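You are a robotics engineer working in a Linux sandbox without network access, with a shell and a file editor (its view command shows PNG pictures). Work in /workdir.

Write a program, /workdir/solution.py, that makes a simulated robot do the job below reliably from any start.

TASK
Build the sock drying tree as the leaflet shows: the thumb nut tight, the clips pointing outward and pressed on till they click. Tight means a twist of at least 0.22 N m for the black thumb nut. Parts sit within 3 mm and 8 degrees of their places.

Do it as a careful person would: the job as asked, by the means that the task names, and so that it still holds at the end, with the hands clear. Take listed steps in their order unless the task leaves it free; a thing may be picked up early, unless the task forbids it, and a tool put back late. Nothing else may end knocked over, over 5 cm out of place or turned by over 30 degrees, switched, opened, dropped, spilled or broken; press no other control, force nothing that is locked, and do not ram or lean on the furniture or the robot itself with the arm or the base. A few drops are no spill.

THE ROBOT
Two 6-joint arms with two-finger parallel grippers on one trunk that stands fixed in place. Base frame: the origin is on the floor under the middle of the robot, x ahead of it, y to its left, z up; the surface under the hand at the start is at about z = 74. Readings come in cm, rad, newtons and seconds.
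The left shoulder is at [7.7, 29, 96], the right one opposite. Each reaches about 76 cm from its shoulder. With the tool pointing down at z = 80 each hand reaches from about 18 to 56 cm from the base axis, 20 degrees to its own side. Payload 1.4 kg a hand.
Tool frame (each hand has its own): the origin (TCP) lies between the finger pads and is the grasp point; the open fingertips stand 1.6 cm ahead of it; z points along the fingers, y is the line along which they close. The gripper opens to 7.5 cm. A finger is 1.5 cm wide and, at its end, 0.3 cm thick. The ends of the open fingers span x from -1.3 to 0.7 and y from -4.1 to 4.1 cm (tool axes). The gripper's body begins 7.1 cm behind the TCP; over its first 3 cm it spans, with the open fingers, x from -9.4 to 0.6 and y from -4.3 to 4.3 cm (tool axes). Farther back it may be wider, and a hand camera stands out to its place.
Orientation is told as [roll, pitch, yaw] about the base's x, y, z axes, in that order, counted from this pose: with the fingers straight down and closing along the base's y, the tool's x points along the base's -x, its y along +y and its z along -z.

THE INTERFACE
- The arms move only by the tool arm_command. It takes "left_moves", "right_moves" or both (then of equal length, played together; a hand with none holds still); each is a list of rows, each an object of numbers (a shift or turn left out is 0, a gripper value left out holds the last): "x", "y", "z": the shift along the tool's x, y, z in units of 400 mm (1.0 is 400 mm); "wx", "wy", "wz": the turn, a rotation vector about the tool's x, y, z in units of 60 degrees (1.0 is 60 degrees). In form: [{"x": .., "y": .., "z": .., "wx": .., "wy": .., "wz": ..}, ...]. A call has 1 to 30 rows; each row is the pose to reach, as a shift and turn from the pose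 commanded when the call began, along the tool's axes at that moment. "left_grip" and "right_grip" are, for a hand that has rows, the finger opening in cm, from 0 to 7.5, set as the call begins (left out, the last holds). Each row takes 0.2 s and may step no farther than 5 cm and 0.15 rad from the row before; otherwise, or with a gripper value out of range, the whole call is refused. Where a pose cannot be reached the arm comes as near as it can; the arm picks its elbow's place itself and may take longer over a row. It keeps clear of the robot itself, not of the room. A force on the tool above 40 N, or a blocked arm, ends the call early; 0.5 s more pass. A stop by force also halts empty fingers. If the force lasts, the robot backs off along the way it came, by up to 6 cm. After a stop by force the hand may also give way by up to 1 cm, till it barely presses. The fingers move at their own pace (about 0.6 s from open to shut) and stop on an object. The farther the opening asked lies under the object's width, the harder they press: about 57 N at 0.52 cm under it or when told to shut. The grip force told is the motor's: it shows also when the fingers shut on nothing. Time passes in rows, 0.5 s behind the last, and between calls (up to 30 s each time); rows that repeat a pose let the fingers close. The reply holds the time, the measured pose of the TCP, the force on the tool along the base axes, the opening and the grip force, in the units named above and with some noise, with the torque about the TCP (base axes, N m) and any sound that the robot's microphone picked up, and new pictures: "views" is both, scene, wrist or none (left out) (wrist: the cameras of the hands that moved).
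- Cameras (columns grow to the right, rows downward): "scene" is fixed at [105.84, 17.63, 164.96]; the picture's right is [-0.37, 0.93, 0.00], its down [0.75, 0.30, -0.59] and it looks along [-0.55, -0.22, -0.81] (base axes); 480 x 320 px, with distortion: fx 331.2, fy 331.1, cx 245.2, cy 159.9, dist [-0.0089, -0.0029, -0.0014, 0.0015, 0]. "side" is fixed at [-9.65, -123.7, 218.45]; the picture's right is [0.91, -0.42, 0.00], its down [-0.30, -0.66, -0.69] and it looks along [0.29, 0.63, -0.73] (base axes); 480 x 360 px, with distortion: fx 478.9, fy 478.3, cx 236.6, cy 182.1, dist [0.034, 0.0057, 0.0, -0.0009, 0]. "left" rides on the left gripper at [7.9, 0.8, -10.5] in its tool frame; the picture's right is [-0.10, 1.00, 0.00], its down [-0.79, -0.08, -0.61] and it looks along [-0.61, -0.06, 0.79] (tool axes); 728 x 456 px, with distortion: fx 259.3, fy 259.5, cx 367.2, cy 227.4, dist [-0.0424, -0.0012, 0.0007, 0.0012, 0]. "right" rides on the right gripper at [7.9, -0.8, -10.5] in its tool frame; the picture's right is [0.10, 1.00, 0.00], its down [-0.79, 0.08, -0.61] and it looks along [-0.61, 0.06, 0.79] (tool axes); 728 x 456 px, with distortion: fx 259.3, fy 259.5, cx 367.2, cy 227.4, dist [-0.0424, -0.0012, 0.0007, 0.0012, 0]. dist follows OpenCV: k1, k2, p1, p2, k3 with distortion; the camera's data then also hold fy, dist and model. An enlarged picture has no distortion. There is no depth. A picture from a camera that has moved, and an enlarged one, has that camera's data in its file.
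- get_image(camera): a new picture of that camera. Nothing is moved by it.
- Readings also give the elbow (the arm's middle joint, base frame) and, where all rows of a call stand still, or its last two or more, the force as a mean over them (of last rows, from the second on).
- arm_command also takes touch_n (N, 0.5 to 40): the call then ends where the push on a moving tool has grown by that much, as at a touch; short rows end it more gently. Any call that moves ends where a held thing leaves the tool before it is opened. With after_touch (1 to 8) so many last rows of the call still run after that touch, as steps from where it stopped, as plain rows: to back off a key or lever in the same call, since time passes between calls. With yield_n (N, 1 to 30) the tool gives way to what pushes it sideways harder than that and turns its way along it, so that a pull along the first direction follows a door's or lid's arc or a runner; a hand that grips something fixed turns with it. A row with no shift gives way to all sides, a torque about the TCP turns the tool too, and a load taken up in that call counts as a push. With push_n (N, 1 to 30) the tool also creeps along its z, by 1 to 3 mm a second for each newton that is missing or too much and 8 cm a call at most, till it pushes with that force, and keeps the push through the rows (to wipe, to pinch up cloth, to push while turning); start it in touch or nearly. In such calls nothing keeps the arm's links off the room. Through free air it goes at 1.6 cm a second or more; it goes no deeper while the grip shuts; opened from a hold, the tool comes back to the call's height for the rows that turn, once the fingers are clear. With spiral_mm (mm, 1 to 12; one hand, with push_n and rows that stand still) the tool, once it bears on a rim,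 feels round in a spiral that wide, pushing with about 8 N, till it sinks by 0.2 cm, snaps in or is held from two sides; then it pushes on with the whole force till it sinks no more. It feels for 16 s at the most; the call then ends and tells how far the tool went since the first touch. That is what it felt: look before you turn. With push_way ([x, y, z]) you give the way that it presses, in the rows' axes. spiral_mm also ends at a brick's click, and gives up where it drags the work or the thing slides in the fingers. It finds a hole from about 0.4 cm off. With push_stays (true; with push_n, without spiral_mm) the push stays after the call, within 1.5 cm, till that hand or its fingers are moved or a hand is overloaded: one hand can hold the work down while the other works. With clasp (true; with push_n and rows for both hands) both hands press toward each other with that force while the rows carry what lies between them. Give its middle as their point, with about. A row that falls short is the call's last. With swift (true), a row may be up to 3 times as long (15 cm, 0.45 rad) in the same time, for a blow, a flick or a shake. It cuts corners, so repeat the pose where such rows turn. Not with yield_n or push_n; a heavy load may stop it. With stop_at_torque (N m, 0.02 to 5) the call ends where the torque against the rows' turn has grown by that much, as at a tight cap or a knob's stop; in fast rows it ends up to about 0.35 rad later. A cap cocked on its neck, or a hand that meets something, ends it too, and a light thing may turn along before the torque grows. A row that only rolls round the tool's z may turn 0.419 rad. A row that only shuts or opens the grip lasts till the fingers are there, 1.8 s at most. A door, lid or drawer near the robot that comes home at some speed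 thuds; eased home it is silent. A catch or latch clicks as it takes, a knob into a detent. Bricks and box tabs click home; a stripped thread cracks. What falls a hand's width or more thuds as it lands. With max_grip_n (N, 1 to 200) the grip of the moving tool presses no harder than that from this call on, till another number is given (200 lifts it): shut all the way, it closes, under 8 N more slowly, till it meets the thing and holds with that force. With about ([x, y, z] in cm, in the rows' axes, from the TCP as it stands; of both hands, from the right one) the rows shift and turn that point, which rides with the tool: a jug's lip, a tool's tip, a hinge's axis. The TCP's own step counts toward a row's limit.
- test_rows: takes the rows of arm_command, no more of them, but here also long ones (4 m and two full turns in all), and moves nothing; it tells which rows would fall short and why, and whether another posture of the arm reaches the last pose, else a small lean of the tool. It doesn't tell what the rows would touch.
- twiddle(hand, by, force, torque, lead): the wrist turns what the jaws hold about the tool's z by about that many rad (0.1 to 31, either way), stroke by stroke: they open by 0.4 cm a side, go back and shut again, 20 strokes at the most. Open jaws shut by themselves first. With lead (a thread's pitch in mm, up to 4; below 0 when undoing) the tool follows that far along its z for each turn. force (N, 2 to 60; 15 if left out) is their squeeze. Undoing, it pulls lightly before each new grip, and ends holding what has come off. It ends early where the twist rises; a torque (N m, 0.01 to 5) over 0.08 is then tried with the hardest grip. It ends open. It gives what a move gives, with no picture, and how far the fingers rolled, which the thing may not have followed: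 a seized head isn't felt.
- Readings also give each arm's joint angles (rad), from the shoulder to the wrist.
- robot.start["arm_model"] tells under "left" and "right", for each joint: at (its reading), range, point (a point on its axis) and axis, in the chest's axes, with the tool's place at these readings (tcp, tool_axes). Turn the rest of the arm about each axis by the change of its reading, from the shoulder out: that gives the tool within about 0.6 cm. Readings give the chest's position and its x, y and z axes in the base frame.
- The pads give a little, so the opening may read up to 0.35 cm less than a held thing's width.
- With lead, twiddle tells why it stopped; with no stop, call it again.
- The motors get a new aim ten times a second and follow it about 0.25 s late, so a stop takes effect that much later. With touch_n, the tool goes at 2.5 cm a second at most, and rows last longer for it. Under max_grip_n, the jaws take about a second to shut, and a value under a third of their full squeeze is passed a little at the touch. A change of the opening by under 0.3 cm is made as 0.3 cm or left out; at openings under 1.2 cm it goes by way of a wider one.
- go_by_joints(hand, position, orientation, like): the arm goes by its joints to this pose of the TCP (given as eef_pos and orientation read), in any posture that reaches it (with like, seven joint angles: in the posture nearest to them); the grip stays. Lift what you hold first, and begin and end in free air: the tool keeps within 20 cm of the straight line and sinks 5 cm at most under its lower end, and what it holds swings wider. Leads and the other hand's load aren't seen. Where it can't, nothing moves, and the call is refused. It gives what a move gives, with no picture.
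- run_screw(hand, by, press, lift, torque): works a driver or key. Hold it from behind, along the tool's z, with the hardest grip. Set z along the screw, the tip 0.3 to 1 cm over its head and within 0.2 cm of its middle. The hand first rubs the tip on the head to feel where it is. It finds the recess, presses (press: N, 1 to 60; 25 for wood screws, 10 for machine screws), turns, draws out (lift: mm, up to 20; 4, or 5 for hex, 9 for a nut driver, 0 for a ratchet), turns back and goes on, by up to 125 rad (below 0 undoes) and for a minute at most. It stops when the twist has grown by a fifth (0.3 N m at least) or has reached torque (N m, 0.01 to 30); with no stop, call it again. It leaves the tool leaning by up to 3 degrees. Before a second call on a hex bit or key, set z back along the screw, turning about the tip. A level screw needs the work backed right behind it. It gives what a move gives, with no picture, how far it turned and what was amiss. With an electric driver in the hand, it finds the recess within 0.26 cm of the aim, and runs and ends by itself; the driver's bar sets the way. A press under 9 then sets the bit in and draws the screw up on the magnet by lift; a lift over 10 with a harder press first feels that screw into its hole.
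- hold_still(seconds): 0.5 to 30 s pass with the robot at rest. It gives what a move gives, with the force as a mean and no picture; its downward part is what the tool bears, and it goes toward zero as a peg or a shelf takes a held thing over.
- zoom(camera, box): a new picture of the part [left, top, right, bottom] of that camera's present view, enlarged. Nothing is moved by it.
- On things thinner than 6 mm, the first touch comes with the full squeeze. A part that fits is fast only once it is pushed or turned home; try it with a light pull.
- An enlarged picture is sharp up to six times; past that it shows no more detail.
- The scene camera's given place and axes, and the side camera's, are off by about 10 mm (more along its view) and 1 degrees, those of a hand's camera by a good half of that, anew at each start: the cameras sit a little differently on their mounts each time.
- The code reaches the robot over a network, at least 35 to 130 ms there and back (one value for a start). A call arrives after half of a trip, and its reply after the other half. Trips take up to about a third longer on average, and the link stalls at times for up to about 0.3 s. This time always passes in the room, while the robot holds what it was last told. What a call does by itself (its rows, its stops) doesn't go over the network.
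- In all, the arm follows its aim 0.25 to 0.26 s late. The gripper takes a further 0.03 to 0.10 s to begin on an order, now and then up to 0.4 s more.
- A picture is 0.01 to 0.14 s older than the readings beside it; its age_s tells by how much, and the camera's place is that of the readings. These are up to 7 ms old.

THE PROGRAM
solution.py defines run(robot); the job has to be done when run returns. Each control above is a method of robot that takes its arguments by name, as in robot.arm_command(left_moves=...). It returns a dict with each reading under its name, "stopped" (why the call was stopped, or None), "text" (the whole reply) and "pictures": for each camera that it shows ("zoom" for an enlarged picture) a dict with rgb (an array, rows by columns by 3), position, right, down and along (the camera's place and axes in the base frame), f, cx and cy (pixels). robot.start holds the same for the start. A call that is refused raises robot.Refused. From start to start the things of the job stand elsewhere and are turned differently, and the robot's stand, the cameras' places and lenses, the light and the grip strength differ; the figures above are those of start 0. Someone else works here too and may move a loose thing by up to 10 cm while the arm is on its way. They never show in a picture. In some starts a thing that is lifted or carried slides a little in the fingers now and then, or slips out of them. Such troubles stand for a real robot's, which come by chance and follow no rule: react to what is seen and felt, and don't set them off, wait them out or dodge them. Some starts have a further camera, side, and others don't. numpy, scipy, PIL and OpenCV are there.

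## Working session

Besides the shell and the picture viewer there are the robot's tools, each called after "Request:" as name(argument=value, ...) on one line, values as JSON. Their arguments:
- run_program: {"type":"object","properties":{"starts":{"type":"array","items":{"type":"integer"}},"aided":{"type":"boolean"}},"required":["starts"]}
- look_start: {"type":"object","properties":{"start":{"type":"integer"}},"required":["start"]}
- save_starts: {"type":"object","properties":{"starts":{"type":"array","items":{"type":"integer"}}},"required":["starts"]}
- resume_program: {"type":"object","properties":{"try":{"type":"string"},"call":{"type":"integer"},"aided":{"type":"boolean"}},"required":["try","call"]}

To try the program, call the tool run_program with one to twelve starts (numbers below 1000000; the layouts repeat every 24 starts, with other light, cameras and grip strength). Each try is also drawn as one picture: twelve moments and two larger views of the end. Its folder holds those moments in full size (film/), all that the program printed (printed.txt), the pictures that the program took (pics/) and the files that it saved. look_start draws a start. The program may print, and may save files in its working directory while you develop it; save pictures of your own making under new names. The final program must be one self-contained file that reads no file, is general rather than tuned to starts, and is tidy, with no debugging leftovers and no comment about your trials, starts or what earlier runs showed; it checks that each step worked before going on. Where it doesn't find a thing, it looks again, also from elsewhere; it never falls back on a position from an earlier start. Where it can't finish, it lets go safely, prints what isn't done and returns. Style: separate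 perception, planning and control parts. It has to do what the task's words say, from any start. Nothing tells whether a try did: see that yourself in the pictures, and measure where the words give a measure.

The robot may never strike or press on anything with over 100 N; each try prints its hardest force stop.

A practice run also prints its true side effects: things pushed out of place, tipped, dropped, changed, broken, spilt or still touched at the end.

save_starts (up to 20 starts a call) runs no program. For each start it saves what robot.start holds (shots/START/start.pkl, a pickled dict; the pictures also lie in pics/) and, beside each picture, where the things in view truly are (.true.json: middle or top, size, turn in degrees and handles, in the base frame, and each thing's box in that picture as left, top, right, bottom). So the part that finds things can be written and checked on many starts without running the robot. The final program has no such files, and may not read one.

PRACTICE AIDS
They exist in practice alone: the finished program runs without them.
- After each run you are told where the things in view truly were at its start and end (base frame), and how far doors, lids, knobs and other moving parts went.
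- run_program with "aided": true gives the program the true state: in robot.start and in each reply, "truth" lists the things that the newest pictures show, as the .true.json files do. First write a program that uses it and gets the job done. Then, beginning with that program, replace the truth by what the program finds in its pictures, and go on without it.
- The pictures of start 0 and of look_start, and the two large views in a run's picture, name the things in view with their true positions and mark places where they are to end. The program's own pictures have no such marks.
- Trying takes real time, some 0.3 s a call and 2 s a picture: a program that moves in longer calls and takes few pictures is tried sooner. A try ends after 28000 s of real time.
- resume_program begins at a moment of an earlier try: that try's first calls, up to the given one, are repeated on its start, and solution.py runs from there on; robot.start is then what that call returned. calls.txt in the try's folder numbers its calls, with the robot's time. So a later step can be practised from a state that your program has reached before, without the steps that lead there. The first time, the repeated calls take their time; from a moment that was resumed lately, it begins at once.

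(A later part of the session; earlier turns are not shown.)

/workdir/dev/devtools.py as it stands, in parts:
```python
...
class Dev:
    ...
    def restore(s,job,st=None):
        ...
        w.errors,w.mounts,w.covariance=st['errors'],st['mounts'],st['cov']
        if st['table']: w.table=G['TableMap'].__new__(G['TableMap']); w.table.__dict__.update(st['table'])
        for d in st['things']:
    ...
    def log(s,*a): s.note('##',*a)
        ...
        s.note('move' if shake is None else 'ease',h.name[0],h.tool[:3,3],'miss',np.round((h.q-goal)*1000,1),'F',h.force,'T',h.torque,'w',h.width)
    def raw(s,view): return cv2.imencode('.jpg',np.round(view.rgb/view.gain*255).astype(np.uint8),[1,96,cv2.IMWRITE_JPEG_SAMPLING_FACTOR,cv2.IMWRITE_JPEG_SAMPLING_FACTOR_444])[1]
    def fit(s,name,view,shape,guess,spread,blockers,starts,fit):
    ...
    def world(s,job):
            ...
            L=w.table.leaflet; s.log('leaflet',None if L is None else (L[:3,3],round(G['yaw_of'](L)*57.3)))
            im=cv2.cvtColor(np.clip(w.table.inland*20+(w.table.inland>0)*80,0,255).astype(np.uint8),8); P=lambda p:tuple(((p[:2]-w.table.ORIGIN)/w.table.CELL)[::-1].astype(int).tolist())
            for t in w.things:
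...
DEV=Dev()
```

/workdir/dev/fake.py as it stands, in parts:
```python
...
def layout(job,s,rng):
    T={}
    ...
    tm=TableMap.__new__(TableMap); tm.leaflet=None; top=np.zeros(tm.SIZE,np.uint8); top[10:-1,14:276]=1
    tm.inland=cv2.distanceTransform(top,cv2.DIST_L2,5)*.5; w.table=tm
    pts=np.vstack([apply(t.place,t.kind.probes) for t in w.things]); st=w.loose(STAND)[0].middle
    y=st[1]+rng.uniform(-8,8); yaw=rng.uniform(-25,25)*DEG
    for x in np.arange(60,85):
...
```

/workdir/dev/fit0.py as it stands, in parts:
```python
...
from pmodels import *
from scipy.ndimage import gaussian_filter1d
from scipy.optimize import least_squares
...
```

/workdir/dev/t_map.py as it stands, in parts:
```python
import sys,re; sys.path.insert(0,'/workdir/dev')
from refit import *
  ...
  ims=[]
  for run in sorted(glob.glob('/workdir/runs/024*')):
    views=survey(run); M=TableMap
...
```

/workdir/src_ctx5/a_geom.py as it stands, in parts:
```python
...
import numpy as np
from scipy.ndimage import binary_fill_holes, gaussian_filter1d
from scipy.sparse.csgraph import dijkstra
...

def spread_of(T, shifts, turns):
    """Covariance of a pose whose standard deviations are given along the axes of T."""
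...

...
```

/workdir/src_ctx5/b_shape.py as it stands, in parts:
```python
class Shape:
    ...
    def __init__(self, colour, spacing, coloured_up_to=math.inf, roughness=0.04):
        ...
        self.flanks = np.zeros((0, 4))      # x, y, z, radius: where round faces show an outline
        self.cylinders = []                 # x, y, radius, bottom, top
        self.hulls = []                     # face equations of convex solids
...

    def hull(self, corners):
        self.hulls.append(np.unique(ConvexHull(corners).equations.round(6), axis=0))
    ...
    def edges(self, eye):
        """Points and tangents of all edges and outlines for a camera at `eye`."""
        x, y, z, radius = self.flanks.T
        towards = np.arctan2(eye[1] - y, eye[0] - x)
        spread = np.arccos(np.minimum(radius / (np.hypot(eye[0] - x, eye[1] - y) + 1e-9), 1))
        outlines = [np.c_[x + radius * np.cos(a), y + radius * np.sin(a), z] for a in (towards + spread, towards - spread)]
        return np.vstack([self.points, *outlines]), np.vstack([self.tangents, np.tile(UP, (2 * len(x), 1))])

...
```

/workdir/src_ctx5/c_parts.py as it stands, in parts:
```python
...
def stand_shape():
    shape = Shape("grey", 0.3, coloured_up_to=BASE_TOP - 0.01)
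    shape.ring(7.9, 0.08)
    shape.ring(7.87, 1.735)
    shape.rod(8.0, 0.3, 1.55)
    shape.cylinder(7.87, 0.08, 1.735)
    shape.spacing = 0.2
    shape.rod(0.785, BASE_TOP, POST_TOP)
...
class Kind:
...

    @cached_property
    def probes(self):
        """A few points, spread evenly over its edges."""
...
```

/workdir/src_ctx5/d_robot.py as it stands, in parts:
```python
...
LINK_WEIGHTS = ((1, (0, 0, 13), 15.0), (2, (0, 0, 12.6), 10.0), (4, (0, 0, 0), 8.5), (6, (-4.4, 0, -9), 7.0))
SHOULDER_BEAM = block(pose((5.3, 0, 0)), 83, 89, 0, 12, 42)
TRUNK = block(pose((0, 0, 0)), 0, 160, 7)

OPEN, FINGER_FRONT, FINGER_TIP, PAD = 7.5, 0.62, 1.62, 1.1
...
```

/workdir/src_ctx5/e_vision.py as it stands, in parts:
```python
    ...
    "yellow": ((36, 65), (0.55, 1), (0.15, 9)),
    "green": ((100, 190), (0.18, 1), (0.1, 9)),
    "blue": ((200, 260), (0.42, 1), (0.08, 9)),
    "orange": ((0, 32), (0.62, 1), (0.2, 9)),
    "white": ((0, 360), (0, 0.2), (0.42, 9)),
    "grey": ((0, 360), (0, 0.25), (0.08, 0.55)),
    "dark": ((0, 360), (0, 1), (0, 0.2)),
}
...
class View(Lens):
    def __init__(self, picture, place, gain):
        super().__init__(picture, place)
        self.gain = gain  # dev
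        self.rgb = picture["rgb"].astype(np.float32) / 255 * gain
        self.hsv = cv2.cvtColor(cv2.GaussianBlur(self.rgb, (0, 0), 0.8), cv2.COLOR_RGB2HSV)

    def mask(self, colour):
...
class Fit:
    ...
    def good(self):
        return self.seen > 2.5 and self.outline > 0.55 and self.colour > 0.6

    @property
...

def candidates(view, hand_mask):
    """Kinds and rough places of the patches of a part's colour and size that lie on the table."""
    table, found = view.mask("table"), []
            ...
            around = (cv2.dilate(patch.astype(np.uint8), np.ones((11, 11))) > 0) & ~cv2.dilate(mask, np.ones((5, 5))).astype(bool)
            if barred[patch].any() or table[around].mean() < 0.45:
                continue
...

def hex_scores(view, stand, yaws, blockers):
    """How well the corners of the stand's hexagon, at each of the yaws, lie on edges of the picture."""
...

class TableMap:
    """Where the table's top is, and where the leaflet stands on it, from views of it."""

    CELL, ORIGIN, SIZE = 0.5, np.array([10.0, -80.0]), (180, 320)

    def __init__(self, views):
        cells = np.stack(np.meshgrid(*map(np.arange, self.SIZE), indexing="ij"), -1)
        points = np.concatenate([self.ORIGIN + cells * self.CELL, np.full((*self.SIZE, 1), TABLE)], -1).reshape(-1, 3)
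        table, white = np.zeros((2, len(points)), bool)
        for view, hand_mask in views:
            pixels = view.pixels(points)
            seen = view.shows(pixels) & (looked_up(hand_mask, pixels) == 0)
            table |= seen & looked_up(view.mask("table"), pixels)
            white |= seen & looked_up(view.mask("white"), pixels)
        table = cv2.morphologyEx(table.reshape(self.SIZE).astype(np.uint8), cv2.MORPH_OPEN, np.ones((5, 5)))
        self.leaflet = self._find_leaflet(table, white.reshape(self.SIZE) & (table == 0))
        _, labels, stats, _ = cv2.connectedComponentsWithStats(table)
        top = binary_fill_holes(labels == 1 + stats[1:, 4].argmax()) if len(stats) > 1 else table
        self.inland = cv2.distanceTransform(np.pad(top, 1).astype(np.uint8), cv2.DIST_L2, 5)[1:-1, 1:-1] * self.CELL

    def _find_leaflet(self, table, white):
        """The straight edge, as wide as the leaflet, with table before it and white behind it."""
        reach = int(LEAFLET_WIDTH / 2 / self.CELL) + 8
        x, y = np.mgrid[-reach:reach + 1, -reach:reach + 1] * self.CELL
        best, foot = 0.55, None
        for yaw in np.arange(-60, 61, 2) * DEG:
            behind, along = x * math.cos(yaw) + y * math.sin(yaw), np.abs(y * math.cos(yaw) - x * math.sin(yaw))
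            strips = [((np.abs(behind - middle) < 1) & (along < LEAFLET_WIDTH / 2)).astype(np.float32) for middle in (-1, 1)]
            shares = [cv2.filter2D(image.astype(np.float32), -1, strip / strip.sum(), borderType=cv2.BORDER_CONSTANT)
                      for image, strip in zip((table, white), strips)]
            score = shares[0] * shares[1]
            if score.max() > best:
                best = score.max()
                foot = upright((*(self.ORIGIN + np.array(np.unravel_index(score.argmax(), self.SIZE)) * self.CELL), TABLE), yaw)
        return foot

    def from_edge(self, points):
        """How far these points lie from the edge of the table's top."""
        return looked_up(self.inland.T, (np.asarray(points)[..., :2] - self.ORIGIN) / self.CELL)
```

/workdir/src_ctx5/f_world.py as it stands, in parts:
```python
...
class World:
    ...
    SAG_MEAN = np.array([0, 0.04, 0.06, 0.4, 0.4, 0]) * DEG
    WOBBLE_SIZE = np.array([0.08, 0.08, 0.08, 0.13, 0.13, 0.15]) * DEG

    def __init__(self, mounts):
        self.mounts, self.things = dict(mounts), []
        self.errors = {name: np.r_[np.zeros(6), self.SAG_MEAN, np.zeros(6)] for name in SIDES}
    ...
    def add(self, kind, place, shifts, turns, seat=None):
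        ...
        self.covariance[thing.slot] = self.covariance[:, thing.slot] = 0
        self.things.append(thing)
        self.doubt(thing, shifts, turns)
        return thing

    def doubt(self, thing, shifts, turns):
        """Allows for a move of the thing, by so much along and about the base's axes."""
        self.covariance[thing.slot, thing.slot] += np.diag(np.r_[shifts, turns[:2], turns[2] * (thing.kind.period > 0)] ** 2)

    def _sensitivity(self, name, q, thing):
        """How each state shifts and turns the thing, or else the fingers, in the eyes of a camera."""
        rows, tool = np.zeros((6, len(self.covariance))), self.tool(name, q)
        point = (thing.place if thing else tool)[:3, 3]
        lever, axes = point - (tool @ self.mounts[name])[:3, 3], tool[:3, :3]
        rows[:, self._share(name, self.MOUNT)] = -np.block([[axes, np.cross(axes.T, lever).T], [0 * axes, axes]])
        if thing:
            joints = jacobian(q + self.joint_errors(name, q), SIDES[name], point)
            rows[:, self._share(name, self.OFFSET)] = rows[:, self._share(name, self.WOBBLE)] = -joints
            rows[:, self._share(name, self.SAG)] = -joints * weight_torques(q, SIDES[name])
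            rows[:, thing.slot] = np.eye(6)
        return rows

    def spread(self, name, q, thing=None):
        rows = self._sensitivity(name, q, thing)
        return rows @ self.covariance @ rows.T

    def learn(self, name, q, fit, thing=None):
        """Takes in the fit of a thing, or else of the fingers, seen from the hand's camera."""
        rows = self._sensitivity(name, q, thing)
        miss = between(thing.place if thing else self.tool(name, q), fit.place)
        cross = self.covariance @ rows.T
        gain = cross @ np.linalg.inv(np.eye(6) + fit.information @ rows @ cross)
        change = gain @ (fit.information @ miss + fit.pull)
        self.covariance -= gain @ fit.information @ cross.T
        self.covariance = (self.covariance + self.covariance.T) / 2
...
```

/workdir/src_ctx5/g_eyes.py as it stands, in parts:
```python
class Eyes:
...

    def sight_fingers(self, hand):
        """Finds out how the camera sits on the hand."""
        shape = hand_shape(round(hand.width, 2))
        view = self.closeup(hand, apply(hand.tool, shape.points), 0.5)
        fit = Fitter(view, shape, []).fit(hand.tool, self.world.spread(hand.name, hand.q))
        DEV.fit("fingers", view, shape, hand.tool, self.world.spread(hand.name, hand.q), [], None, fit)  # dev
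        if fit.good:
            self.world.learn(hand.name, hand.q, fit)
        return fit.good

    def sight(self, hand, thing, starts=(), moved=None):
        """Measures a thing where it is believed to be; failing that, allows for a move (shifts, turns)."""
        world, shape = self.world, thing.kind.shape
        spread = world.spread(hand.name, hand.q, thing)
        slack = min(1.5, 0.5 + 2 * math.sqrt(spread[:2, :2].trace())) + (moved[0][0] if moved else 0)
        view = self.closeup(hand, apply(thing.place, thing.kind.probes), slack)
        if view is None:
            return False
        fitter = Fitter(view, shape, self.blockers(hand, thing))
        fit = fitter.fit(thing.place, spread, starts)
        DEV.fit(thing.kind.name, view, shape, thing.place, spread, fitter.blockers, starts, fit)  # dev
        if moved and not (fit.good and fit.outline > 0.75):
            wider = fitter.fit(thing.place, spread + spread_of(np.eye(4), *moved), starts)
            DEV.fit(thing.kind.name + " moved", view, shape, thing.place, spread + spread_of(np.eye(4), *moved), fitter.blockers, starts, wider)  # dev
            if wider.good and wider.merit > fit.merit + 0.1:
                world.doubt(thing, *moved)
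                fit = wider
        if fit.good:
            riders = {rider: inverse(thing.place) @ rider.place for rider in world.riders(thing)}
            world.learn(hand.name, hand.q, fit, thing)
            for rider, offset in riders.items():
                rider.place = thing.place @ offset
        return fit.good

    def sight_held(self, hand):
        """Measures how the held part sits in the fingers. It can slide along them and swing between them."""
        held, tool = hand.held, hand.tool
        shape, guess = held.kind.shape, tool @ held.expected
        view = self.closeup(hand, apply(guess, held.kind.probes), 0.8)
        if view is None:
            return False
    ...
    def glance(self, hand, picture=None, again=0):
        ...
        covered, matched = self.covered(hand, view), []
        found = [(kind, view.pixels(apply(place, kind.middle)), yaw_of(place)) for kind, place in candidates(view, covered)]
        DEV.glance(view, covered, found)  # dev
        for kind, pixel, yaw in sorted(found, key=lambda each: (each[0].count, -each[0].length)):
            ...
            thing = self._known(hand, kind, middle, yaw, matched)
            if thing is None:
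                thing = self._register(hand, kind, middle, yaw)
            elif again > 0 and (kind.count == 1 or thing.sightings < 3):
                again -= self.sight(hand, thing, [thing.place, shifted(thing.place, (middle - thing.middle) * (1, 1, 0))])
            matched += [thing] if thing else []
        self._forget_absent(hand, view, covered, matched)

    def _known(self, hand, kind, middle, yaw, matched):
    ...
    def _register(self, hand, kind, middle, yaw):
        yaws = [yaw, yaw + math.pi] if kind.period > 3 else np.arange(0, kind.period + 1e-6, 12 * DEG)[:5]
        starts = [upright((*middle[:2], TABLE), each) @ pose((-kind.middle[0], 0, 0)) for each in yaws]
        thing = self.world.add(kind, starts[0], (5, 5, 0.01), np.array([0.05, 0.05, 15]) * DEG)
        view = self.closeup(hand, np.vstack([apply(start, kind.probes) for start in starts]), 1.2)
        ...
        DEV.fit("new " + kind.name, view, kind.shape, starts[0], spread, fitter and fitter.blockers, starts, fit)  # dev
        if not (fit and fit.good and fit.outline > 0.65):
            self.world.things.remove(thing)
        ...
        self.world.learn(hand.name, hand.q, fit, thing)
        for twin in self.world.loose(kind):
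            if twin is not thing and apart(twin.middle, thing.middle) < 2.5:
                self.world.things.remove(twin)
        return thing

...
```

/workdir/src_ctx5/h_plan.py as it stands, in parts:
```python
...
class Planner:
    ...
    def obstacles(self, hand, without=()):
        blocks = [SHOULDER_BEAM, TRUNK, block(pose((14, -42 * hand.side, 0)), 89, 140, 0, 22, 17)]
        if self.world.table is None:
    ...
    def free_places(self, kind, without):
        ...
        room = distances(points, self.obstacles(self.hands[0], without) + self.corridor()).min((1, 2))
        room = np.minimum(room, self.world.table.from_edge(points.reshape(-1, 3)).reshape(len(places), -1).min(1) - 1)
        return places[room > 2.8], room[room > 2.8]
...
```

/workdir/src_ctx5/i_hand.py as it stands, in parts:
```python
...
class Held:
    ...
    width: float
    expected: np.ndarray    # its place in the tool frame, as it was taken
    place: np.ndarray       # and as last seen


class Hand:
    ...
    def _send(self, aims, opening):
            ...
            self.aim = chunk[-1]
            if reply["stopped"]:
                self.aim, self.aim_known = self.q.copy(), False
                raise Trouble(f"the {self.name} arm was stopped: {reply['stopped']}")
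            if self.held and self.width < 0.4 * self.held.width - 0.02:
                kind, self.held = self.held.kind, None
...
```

```bash
cd /workdir && cat > /tmp/e1.py <<'E'
import sys; sys.path.insert(0,'/workdir/dev')
from ed import *
# geometry
sub('src/a_geom.py','''def spread_of(T, shifts, turns):''','''def lever(arm):
    """Maps the shift and turn of a rigid body at one point to those at a point so far away."""
    return np.block([[np.eye(3), np.cross(np.eye(3), arm).T], [np.zeros((3, 3)), np.eye(3)]])


def spread_of(T, shifts, turns):''')
# shape
sub('src/b_shape.py','''        self.cylinders = []  ''','''        self.rims = []                      # share of the points, half height of the straight face, rounding
        self.cylinders = []  ''')
sub('src/b_shape.py','''    def hull(self, corners):''','''    def rounded_disc(self, radius, z0, z1, rounding):
        """A disc that shows no edge but its outline."""
        first = len(self.points)
        self.ring(radius, (z0 + z1) / 2)
        self.rims.append((slice(first, len(self.points)), (z1 - z0) / 2 - rounding, rounding))
        self.rod(radius, z0 + rounding, z1 - rounding)
        self.cylinder(radius - 0.35 * rounding, z0 + 0.28 * rounding, z1 - 0.28 * rounding)

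    def hull(self, corners):''')
sub('src/b_shape.py','''        x, y, z, radius = self.flanks.T
''','''        points = self.points.copy()
        for share, half, rounding in self.rims:
            outward, sight = np.cross(self.tangents[share], UP), eye - points[share]
            slope = np.arctan2(-(sight * outward).sum(1), sight[:, 2])[:, None]
            points[share] += rounding * (np.cos(slope) - 1) * outward + (half * np.sign(slope) + rounding * np.sin(slope)) * UP
        x, y, z, radius = self.flanks.T
''')
sub('src/b_shape.py','np.vstack([self.points, *outlines])','np.vstack([points, *outlines])')
sub('src/c_parts.py','''    shape.ring(7.9, 0.08)
    shape.ring(7.87, 1.735)
    shape.rod(8.0, 0.3, 1.55)
    shape.cylinder(7.87, 0.08, 1.735)
''','''    shape.rounded_disc(8.0, 0, BASE_TOP, 0.3)
''')
sub('src/c_parts.py','''    @cached_property
    def probes(self):''','''    def lookalikes(self, place):
        """The place, and those turned from it at which the part has the same outline but other detail."""
        return [place @ upright((0, 0, 0), turn * DEG) for turn in ((0, -12, 12, -24, 24) if 0 < self.period < 3 else (0,))]

    @cached_property
    def probes(self):''')
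sub('src/d_robot.py','''SHOULDER_BEAM = block(pose((5.3, 0, 0)), 83, 89, 0, 12, 42)
TRUNK = block(pose((0, 0, 0)), 0, 160, 7)
''','''BODY = [block(pose(), 0, 160, 7), block(pose((5.3, 0, 0)), 83, 89, 0, 12, 46),     # trunk, beam, shoulders
        *(block(pose((6, 30 * side, 0)), 89, 100, 7.5) for side in SIDES.values())]
''')
sub('src/h_plan.py','blocks = [SHOULDER_BEAM, TRUNK, block(pose((14, -42 * hand.side, 0)), 89, 140, 0, 22, 17)]','blocks = BODY + [block(pose((14, -42 * hand.side, 0)), 89, 140, 0, 22, 17)]')
# vision
p='src/e_vision.py'
sub(p,'"green": ((100, 190), (0.18, 1)','"green": ((100, 190), (0.13, 1)')
sub(p,'"blue": ((200, 260), (0.42, 1)','"blue": ((200, 260), (0.3, 1)')
sub(p,'"orange": ((0, 32), (0.62, 1)','"orange": ((0, 28), (0.57, 1)')
sub(p,'"dark": ((0, 360), (0, 1), (0, 0.2))','"dark": ((0, 360), (0, 1), (0, 0.24))')
sub(p,'''        self.gain = gain  # dev
        self.rgb = picture["rgb"].astype(np.float32) / 255 * gain
        self.hsv = cv2.cvtColor(cv2.GaussianBlur(self.rgb, (0, 0), 0.8), cv2.COLOR_RGB2HSV)
''','''        self.gain, self.raw = gain, picture["rgb"]  # dev
        self.rgb = picture["rgb"].astype(np.float32) / 255 * gain
        self.hsv = cv2.cvtColor(cv2.GaussianBlur(self.rgb, (0, 0), 0.8), cv2.COLOR_RGB2HSV)
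        table = self.mask("table")
        if table.mean() > 0.05:
            exposure = np.clip(TABLE_TINT[0] / np.percentile(self.hsv[..., 2][table], 65), 0.5, 1.5)
            self.rgb *= exposure
            self.hsv[..., 2] *= exposure
''')
sub('dev/devtools.py',"np.round(view.rgb/view.gain*255).astype(np.uint8)","np.ascontiguousarray(view.raw)")
sub(p,'''        return self.seen > 2.5 and self.outline > 0.55 and self.colour > 0.6
''','''        return self.seen > 2.5 and self.outline > 0.55 and self.colour > (0.2 if self.detail > 0.85 else 0.6)

    @property
    def exact(self):
        return self.good and min(self.outline, self.detail) > 0.8
''')
sub(p,'''def candidates(view, hand_mask):
    """Kinds and rough places of the patches of a part's colour and size that lie on the table."""''','''def candidates(view, hand_mask, wanted):
    """Kinds and rough places of the patches of a part's colour and size on the table; of wanted kinds, also cut ones."""''')
sub(p,'''            if barred[patch].any() or table[around].mean() < 0.45:''','''            if barred[patch].any() and kind not in wanted or (table | barred)[around].mean() < 0.5 or table[around].mean() < 0.25:''')
cut(p,'class TableMap:','    def _find_leaflet','''class TableMap:
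    """Where the table's top ends, and where the leaflet stands on it, from views of it."""

    CELL, ORIGIN, SIZE = 0.5, np.array([10.0, -80.0]), (180, 320)

    def __init__(self, views):
        cells = np.stack(np.meshgrid(*map(np.arange, self.SIZE), indexing="ij"), -1)
        points = np.concatenate([self.ORIGIN + cells * self.CELL, np.full((*self.SIZE, 1), TABLE)], -1).reshape(-1, 3)
        table, white = np.zeros((2, len(points)), bool)
        saturations = []
        for view, hand_mask in views:
            pixels = view.pixels(points)
            seen = view.shows(pixels) & (looked_up(hand_mask, pixels) == 0)
            table |= seen & looked_up(view.mask("table"), pixels)
            white |= seen & looked_up(view.mask("white"), pixels)
            saturations.append(np.ma.array(looked_up(view.hsv[..., 1], pixels), mask=~seen))
        table = cv2.morphologyEx(table.reshape(self.SIZE).astype(np.uint8), cv2.MORPH_OPEN, np.ones((5, 5)))
        self.leaflet = self._find_leaflet(table, white.reshape(self.SIZE) & (table == 0))
        saturation = np.ma.median(np.ma.array(saturations), 0).filled(0).reshape(self.SIZE)
        _, self.edges = max((self._find_edges(saturation, yaw * DEG) for yaw in range(-12, 13)), key=lambda each: each[0])

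    def _find_edges(self, saturation, yaw):
        """How well the wood's colour falls off along lines of this heading; and the near, right and left edge."""
        ahead, aside, axes = np.arange(10, 62, self.CELL), np.arange(-74, 74, self.CELL), upright((0, 0, 0), yaw)[:2, :2].T
        points = ahead[:, None, None] * axes[0] + aside[:, None] * axes[1]
        image = looked_up(saturation.T, (points.reshape(-1, 2) - self.ORIGIN) / self.CELL).reshape(points.shape[:2])
        rise = np.median(gaussian_filter1d(image, 2, axis=0, order=1)[:, np.abs(aside + 10) < 45], 1)[ahead < 36]
        rise_left = np.median(gaussian_filter1d(image, 2, axis=1, order=1)[ahead > 32], 0)
        near = ahead[np.nonzero(rise >= 0.7 * rise.max())[0].max(initial=0)]
        right = aside[(aside < -40) & (rise_left > 0.006)].max(initial=aside[0])
        left = aside[(aside > 30) & (rise_left < -0.006)].min(initial=aside[-1])
        return rise.max(), np.array([(*axes[0], -near), (*axes[1], -right), (*-axes[1], left)])

''')
cut(p,'    def from_edge',None,'''    def from_edge(self, points):
        """How far these points lie within the table's top."""
        return (points[..., :2] @ self.edges[:, :2].T + self.edges[:, 2]).min(-1)


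''')
sub('src/a_geom.py','import binary_fill_holes, gaussian_filter1d','import gaussian_filter1d')
sub('src/h_plan.py','self.world.table.from_edge(points.reshape(-1, 3)).reshape(len(places), -1).min(1) - 1)','self.world.table.from_edge(points).min(1) - 0.5)')
sub('dev/devtools.py',"im=cv2.cvtColor(np.clip(w.table.inland*20+(w.table.inland>0)*80,0,255).astype(np.uint8),8);","inl=w.table.from_edge(np.stack(np.meshgrid(*map(np.arange,w.table.SIZE),indexing='ij'),-1)*.5+w.table.ORIGIN); s.log('edges',w.table.edges.ravel()); im=cv2.cvtColor(np.clip((inl*20+80)*(inl>0),0,255).astype(np.uint8),8);")
sub('dev/devtools.py',"w.table.__dict__.update(st['table'])","w.table.__dict__.update(st['table']); w.table.__dict__.setdefault('edges',np.array([[1,0,-26.],[0,1,68],[0,-1,48]]))")
sub('dev/fake.py',"tm.inland=cv2.distanceTransform(top,cv2.DIST_L2,5)*.5; w.table=tm","w.table=tm")
sub('dev/fake.py',"    y=st[1]+rng.uniform(-8,8)","    tm.edges=np.array([[1,0,-min(28,pts[:,0].min()-1.5)],[0,1,max(66,2-pts[:,1].min())],[0,-1,max(46,pts[:,1].max()+2)]])\n    y=st[1]+rng.uniform(-8,8)")
# world
p='src/f_world.py'
sub(p,'''    WOBBLE_SIZE = np.array([0.08, 0.08, 0.08, 0.13, 0.13, 0.15]) * DEG
''','''    WOBBLE_SIZE = np.array([0.08, 0.08, 0.08, 0.13, 0.13, 0.15]) * DEG
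    PLAY = {HUB: ((0.03, 0.03, 0.01), np.array([0.7, 0.7, 2.5]) * DEG)}
    OTHER_PLAY = ((0.03, 0.03, 0.02), np.array([0.3, 0.3, 2.5]) * DEG)
''')
cut(p,'''        self.things.append(thing)
        self.doubt''','    def _sensitivity','''        self.things.append(thing)
        if seat:
            self._tie(thing)
        self.doubt(thing, shifts, turns)
        return thing

    def _tie(self, thing):
        """Makes a mounted part share the errors of what it is on."""
        anchor = thing.seat.anchor
        carry = lever(thing.place[:3, 3] - anchor.place[:3, 3])
        self.covariance[thing.slot] = carry @ self.covariance[anchor.slot]
        self.covariance[:, thing.slot] = self.covariance[:, anchor.slot] @ carry.T

    def reseat(self, thing):
        """Forgets all but the turn of a mounted part, and of those on it: each is on its seat, within its play."""
        for each in [thing] + self.riders(thing):
            miss = each.seat.miss(each.place)
            each.place = each.seat.place @ upright(miss[2] * (each.kind is NUT) * UP, miss[5])
            self._tie(each)
            self.covariance[each.slot, each.slot] += self._variance(each, *self.PLAY.get(each.kind, self.OTHER_PLAY))

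    def _variance(self, thing, shifts, turns):
        turn_shows = any(each.kind.period for each in [thing] + self.riders(thing))
        return np.diag(np.r_[shifts, turns[:2], turns[2] * turn_shows] ** 2)

    def doubt(self, thing, shifts, turns):
        """Allows for a move of a thing with all that is on it, by so much along and about the base's axes."""
        carry = np.zeros((len(self.covariance), 6))
        for each in [thing] + self.riders(thing):
            carry[each.slot] = lever(each.place[:3, 3] - thing.place[:3, 3])
        self.covariance += carry @ self._variance(thing, shifts, turns) @ carry.T

''')
sub(p,'''        lever, axes = point - (tool @ self.mounts[name])[:3, 3], tool[:3, :3]
        rows[:, self._share(name, self.MOUNT)] = -np.block([[axes, np.cross(axes.T, lever).T], [0 * axes, axes]])
''','''        rows[:, self._share(name, self.MOUNT)] = -lever(point - (tool @ self.mounts[name])[:3, 3]) @ np.kron(np.eye(2), tool[:3, :3])
''')
# eyes
p='src/g_eyes.py'
cut(p,'    def sight_fingers','    def hex_scores','''    def sight_fingers(self, hand):
        """Finds out how the camera sits on the hand."""
        shape, spread = hand_shape(round(hand.width, 2)), self.world.spread(hand.name, hand.q)
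        view = self.closeup(hand, apply(hand.tool, shape.points), 0.5)
        starts = [hand.tool @ pose(shift) for shift in np.vstack([np.zeros(3), np.eye(3), -np.eye(3)]) * 0.6]
        fit = Fitter(view, shape, []).fit(hand.tool, spread, starts)
        DEV.fit("fingers", view, shape, hand.tool, spread, [], starts, fit)  # dev
        if fit.exact:
            self.world.learn(hand.name, hand.q, fit)
        return fit.exact

    def sight(self, hand, thing, starts=(), move=None, mover=None):
        """Measures a thing where it is believed to be; failing that, allows for a move of it, or of what carries it."""
        world, shape = self.world, thing.kind.shape
        spread = world.spread(hand.name, hand.q, thing)
        slack = min(1.5, 0.5 + 2 * math.sqrt(spread[:2, :2].trace())) + (move[0][0] if move else 0)
        view = self.closeup(hand, apply(thing.place, thing.kind.probes), slack)
        if view is None:
            return False
        fitter = Fitter(view, shape, self.blockers(hand, thing))
        fit = fitter.fit(thing.place, spread, starts)
        DEV.fit(thing.kind.name, view, shape, thing.place, spread, fitter.blockers, starts, fit)  # dev
        if move and not fit.exact:
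            unmoved = world.covariance.copy()
            world.doubt(mover or thing, *move)
            wider = fitter.fit(thing.place, world.spread(hand.name, hand.q, thing), thing.kind.lookalikes(thing.place))
            DEV.fit(thing.kind.name + " moved", view, shape, thing.place, world.spread(hand.name, hand.q, thing), fitter.blockers, thing.kind.lookalikes(thing.place), wider)  # dev
            if wider.good and wider.merit > fit.merit + 0.1:
                fit = wider
            else:
                world.covariance = unmoved
        if fit.good:
            world.learn(hand.name, hand.q, fit, thing)
        return fit.good

    def sight_held(self, hand):
        """Measures how the held part sits in the fingers, where it shows. It can slide along them and swing between them."""
        held, tool = hand.held, hand.tool
        shape, guess = held.kind.shape, tool @ held.place
        view = self.closeup(hand, apply(guess, held.kind.probes), 0.8)
        if view is None:
            return False
        fitter, pad = Fitter(view, shape, self.blockers(hand, held)), apply(inverse(held.place), (0, 0, PAD))
        carry = lever(guess[:3, 3] - apply(guess, pad))
        spread = carry @ spread_of(tool, (0.1, 0.06, 0.06), np.array([1, 1, 1.5]) * DEG) @ carry.T
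        fit = fitter.fit(tool @ held.expected, spread)
        DEV.fit("held " + held.kind.name, view, shape, tool @ held.expected, spread, fitter.blockers, None, fit)  # dev
        if fit.seen < 6 and held.measured:
            return True
        if not (fit.exact and fit.outline > 0.85):
            starts = held.kind.lookalikes(guess) + [turned_about(guess, pad, angle * DEG * tool[:3, 1]) for angle in (-25, -12, 12, 25)]
            spread = carry @ spread_of(tool, (0.4, 0.08, 0.4), np.array([2, 8, 5]) * DEG) @ carry.T
            wider = fitter.fit(guess, spread, starts)
            DEV.fit("held swung " + held.kind.name, view, shape, guess, spread, fitter.blockers, starts, wider)  # dev
            if wider.good and wider.merit > fit.merit + 0.1:
                fit, held.measured = wider, False
        if fit.good:
            turn = 0 if held.kind.period else -yaw_of(inverse(guess) @ fit.place)
            held.place = inverse(tool) @ fit.place @ upright((0, 0, 0), turn)
            held.expected, held.measured = held.expected if held.measured else held.place, True
        return fit.good

''')
sub(p,'''        found = [(kind, view.pixels(apply(place, kind.middle)), yaw_of(place)) for kind, place in candidates(view, covered)]
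''','''        known = [thing.kind for thing in self.world.things] + ([hand.held.kind] if hand.held else [])
        wanted = [kind for kind in (STAND, DRIP, HUB) if kind not in known]
        found = [(kind, view.pixels(apply(place, kind.middle)), yaw_of(place)) for kind, place in candidates(view, covered, wanted)]
''')
sub(p,'''            if thing is None:
                thing = self._register(hand, kind, middle, yaw)
            elif again > 0 and (kind.count == 1 or thing.sightings < 3):
                again -= self.sight(hand, thing, [thing.place, shifted(thing.place, (middle - thing.middle) * (1, 1, 0))])
''','''            if thing is None:
                thing = self._register(hand, kind, middle, yaw)
            elif again > 0 and (kind.count == 1 or thing.sightings < 3):
                again -= 1
                if not self.sight(hand, thing, [thing.place, shifted(thing.place, (middle - thing.middle) * (1, 1, 0))]):
                    thing = self._register(hand, kind, middle, yaw) or thing
''')
sub(p,'''        yaws = [yaw, yaw + math.pi] if kind.period > 3 else np.arange(0, kind.period + 1e-6, 12 * DEG)[:5]
        starts = [upright((*middle[:2], TABLE), each) @ pose((-kind.middle[0], 0, 0)) for each in yaws]
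''','''        places = [upright((*middle[:2], TABLE), each) @ pose((-kind.middle[0], 0, 0)) for each in (yaw, yaw + math.pi)]
        starts = places if kind.period > 3 else kind.lookalikes(places[0])
''')
sub(p,'''        if not (fit and fit.good and fit.outline > 0.65):''','''        if not (fit and fit.good and fit.outline > 0.65 and apart(apply(fit.place, kind.middle), middle) < 2 + kind.length / 2):''')
sub(p,'''        for twin in self.world.loose(kind):
            if twin is not thing and apart(twin.middle, thing.middle) < 2.5:
                self.world.things.remove(twin)
''','''        for twin in self.world.loose(kind):
            if twin is not thing and apart(twin.middle, thing.middle) < 2.0:
                self.world.things.remove(twin)
''')
sub('src/i_hand.py','''    expected: np.ndarray    # its place in the tool frame, as it was taken
    place: np.ndarray       # and as last seen
''','''    expected: np.ndarray    # its place in the tool frame, as it was taken or first measured
    place: np.ndarray       # and as last seen
    measured: bool = False
''')
sub('src/i_hand.py','''            if reply["stopped"]:
                self.aim, self.aim_known = self.q.copy(), False
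                raise Trouble(f"the {self.name} arm was stopped: {reply['stopped']}")
''','''            if reply["stopped"] or "out of reach" in reply["text"]:
                self.aim, self.aim_known = self.q.copy(), False
                raise Trouble(f"the {self.name} arm was stopped: {reply['stopped'] or 'out of reach'}")
''')
sub('src/j_job.py','moved=','move=',0)
sub('src/j_job.py','seat, moved)','seat, move)',0) if 'seat, moved)' in open('src/j_job.py').read() else 0
E
python3 /tmp/e1.py && ./build.py && cat > /tmp/m.py <<'E'
import sys; sys.path.insert(0,'/workdir/dev')
from t_map import *
ims=[]
for run in sorted(glob.glob('/workdir/runs/024*')):
    views=survey(run); t=TableMap(views); M=TableMap
    cells = np.stack(np.meshgrid(*map(np.arange, M.SIZE), indexing="ij"), -1)
    points = np.concatenate([M.ORIGIN + cells * M.CELL, np.full((*M.SIZE, 1), TABLE)], -1).reshape(-1, 3)
    S=[]
    for v,m in views:
        p=v.pixels(points); seen=v.shows(p)&(looked_up(m,p)==0); S.append(np.where(seen[:,None],looked_up(v.rgb,p),np.nan))
    im=np.ascontiguousarray((np.clip(np.nan_to_num(np.nanmedian(S,0)).reshape(*M.SIZE,3)[...,::-1],0,1)*255).astype(np.uint8))
    im[np.abs(t.from_edge(points).reshape(M.SIZE))<.3]=(0,255,0); cv2.putText(im,run[-7:],(2,170),0,.5,(255,255,255),1); ims.append(im)
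    if t.leaflet is not None:
        P=lambda p:tuple(((p[:2]-t.ORIGIN)/t.CELL)[::-1].astype(int).tolist()); cv2.line(im,P(apply(t.leaflet,(0,21,0))),P(apply(t.leaflet,(0,-21,0))),(0,0,255),1)
    print(run[-7:],t.edges[:,2],[sum(any(k is K_ for k,_ in candidates(v,m,[STAND,DRIP,HUB])) for v,m in views) for K_ in KINDS],[sum(len([1 for k,_ in candidates(v,m,[]) if k is K_]) for v,m in views) for K_ in (NUT,)])
mont(ims,4,400)
E
sed -i 's/for K_ in KINDS\]/for K_ in KINDS[:3]]/' /tmp/m.py; time python3 -W ignore /tmp/m.py
```

```text
_start1 [-22.5  74.   50. ] [7, 7, 8] [11]
start10 [-18.  74.  46.] [5, 6, 8] [6]
start11 [-24.   65.5  61.5] [7, 7, 6] [8]
start12 [-24.  74.  45.] [7, 5, 6] [15]
_start2 [-18.5  74.   47.5] [7, 5, 8] [9]
start20 [-27.5  74.   52.5] [10, 10, 8] [9]
start22 [-24.   65.5  61.5] [8, 7, 7] [11]
_start3 [-14.5  65.5  61. ] [6, 6, 4] [9]
_start4 [-18.  66.  61.] [6, 6, 6] [8]
_start5 [-28.5  74.   45.5] [9, 5, 6] [9]
_start7 [-28.  66.  59.] [7, 9, 7] [12]
_start9 [-19.5  74.   46.5] [4, 7, 5] [6]
real	1m24.912s
user	1m25.089s
sys	0m3.265s
```

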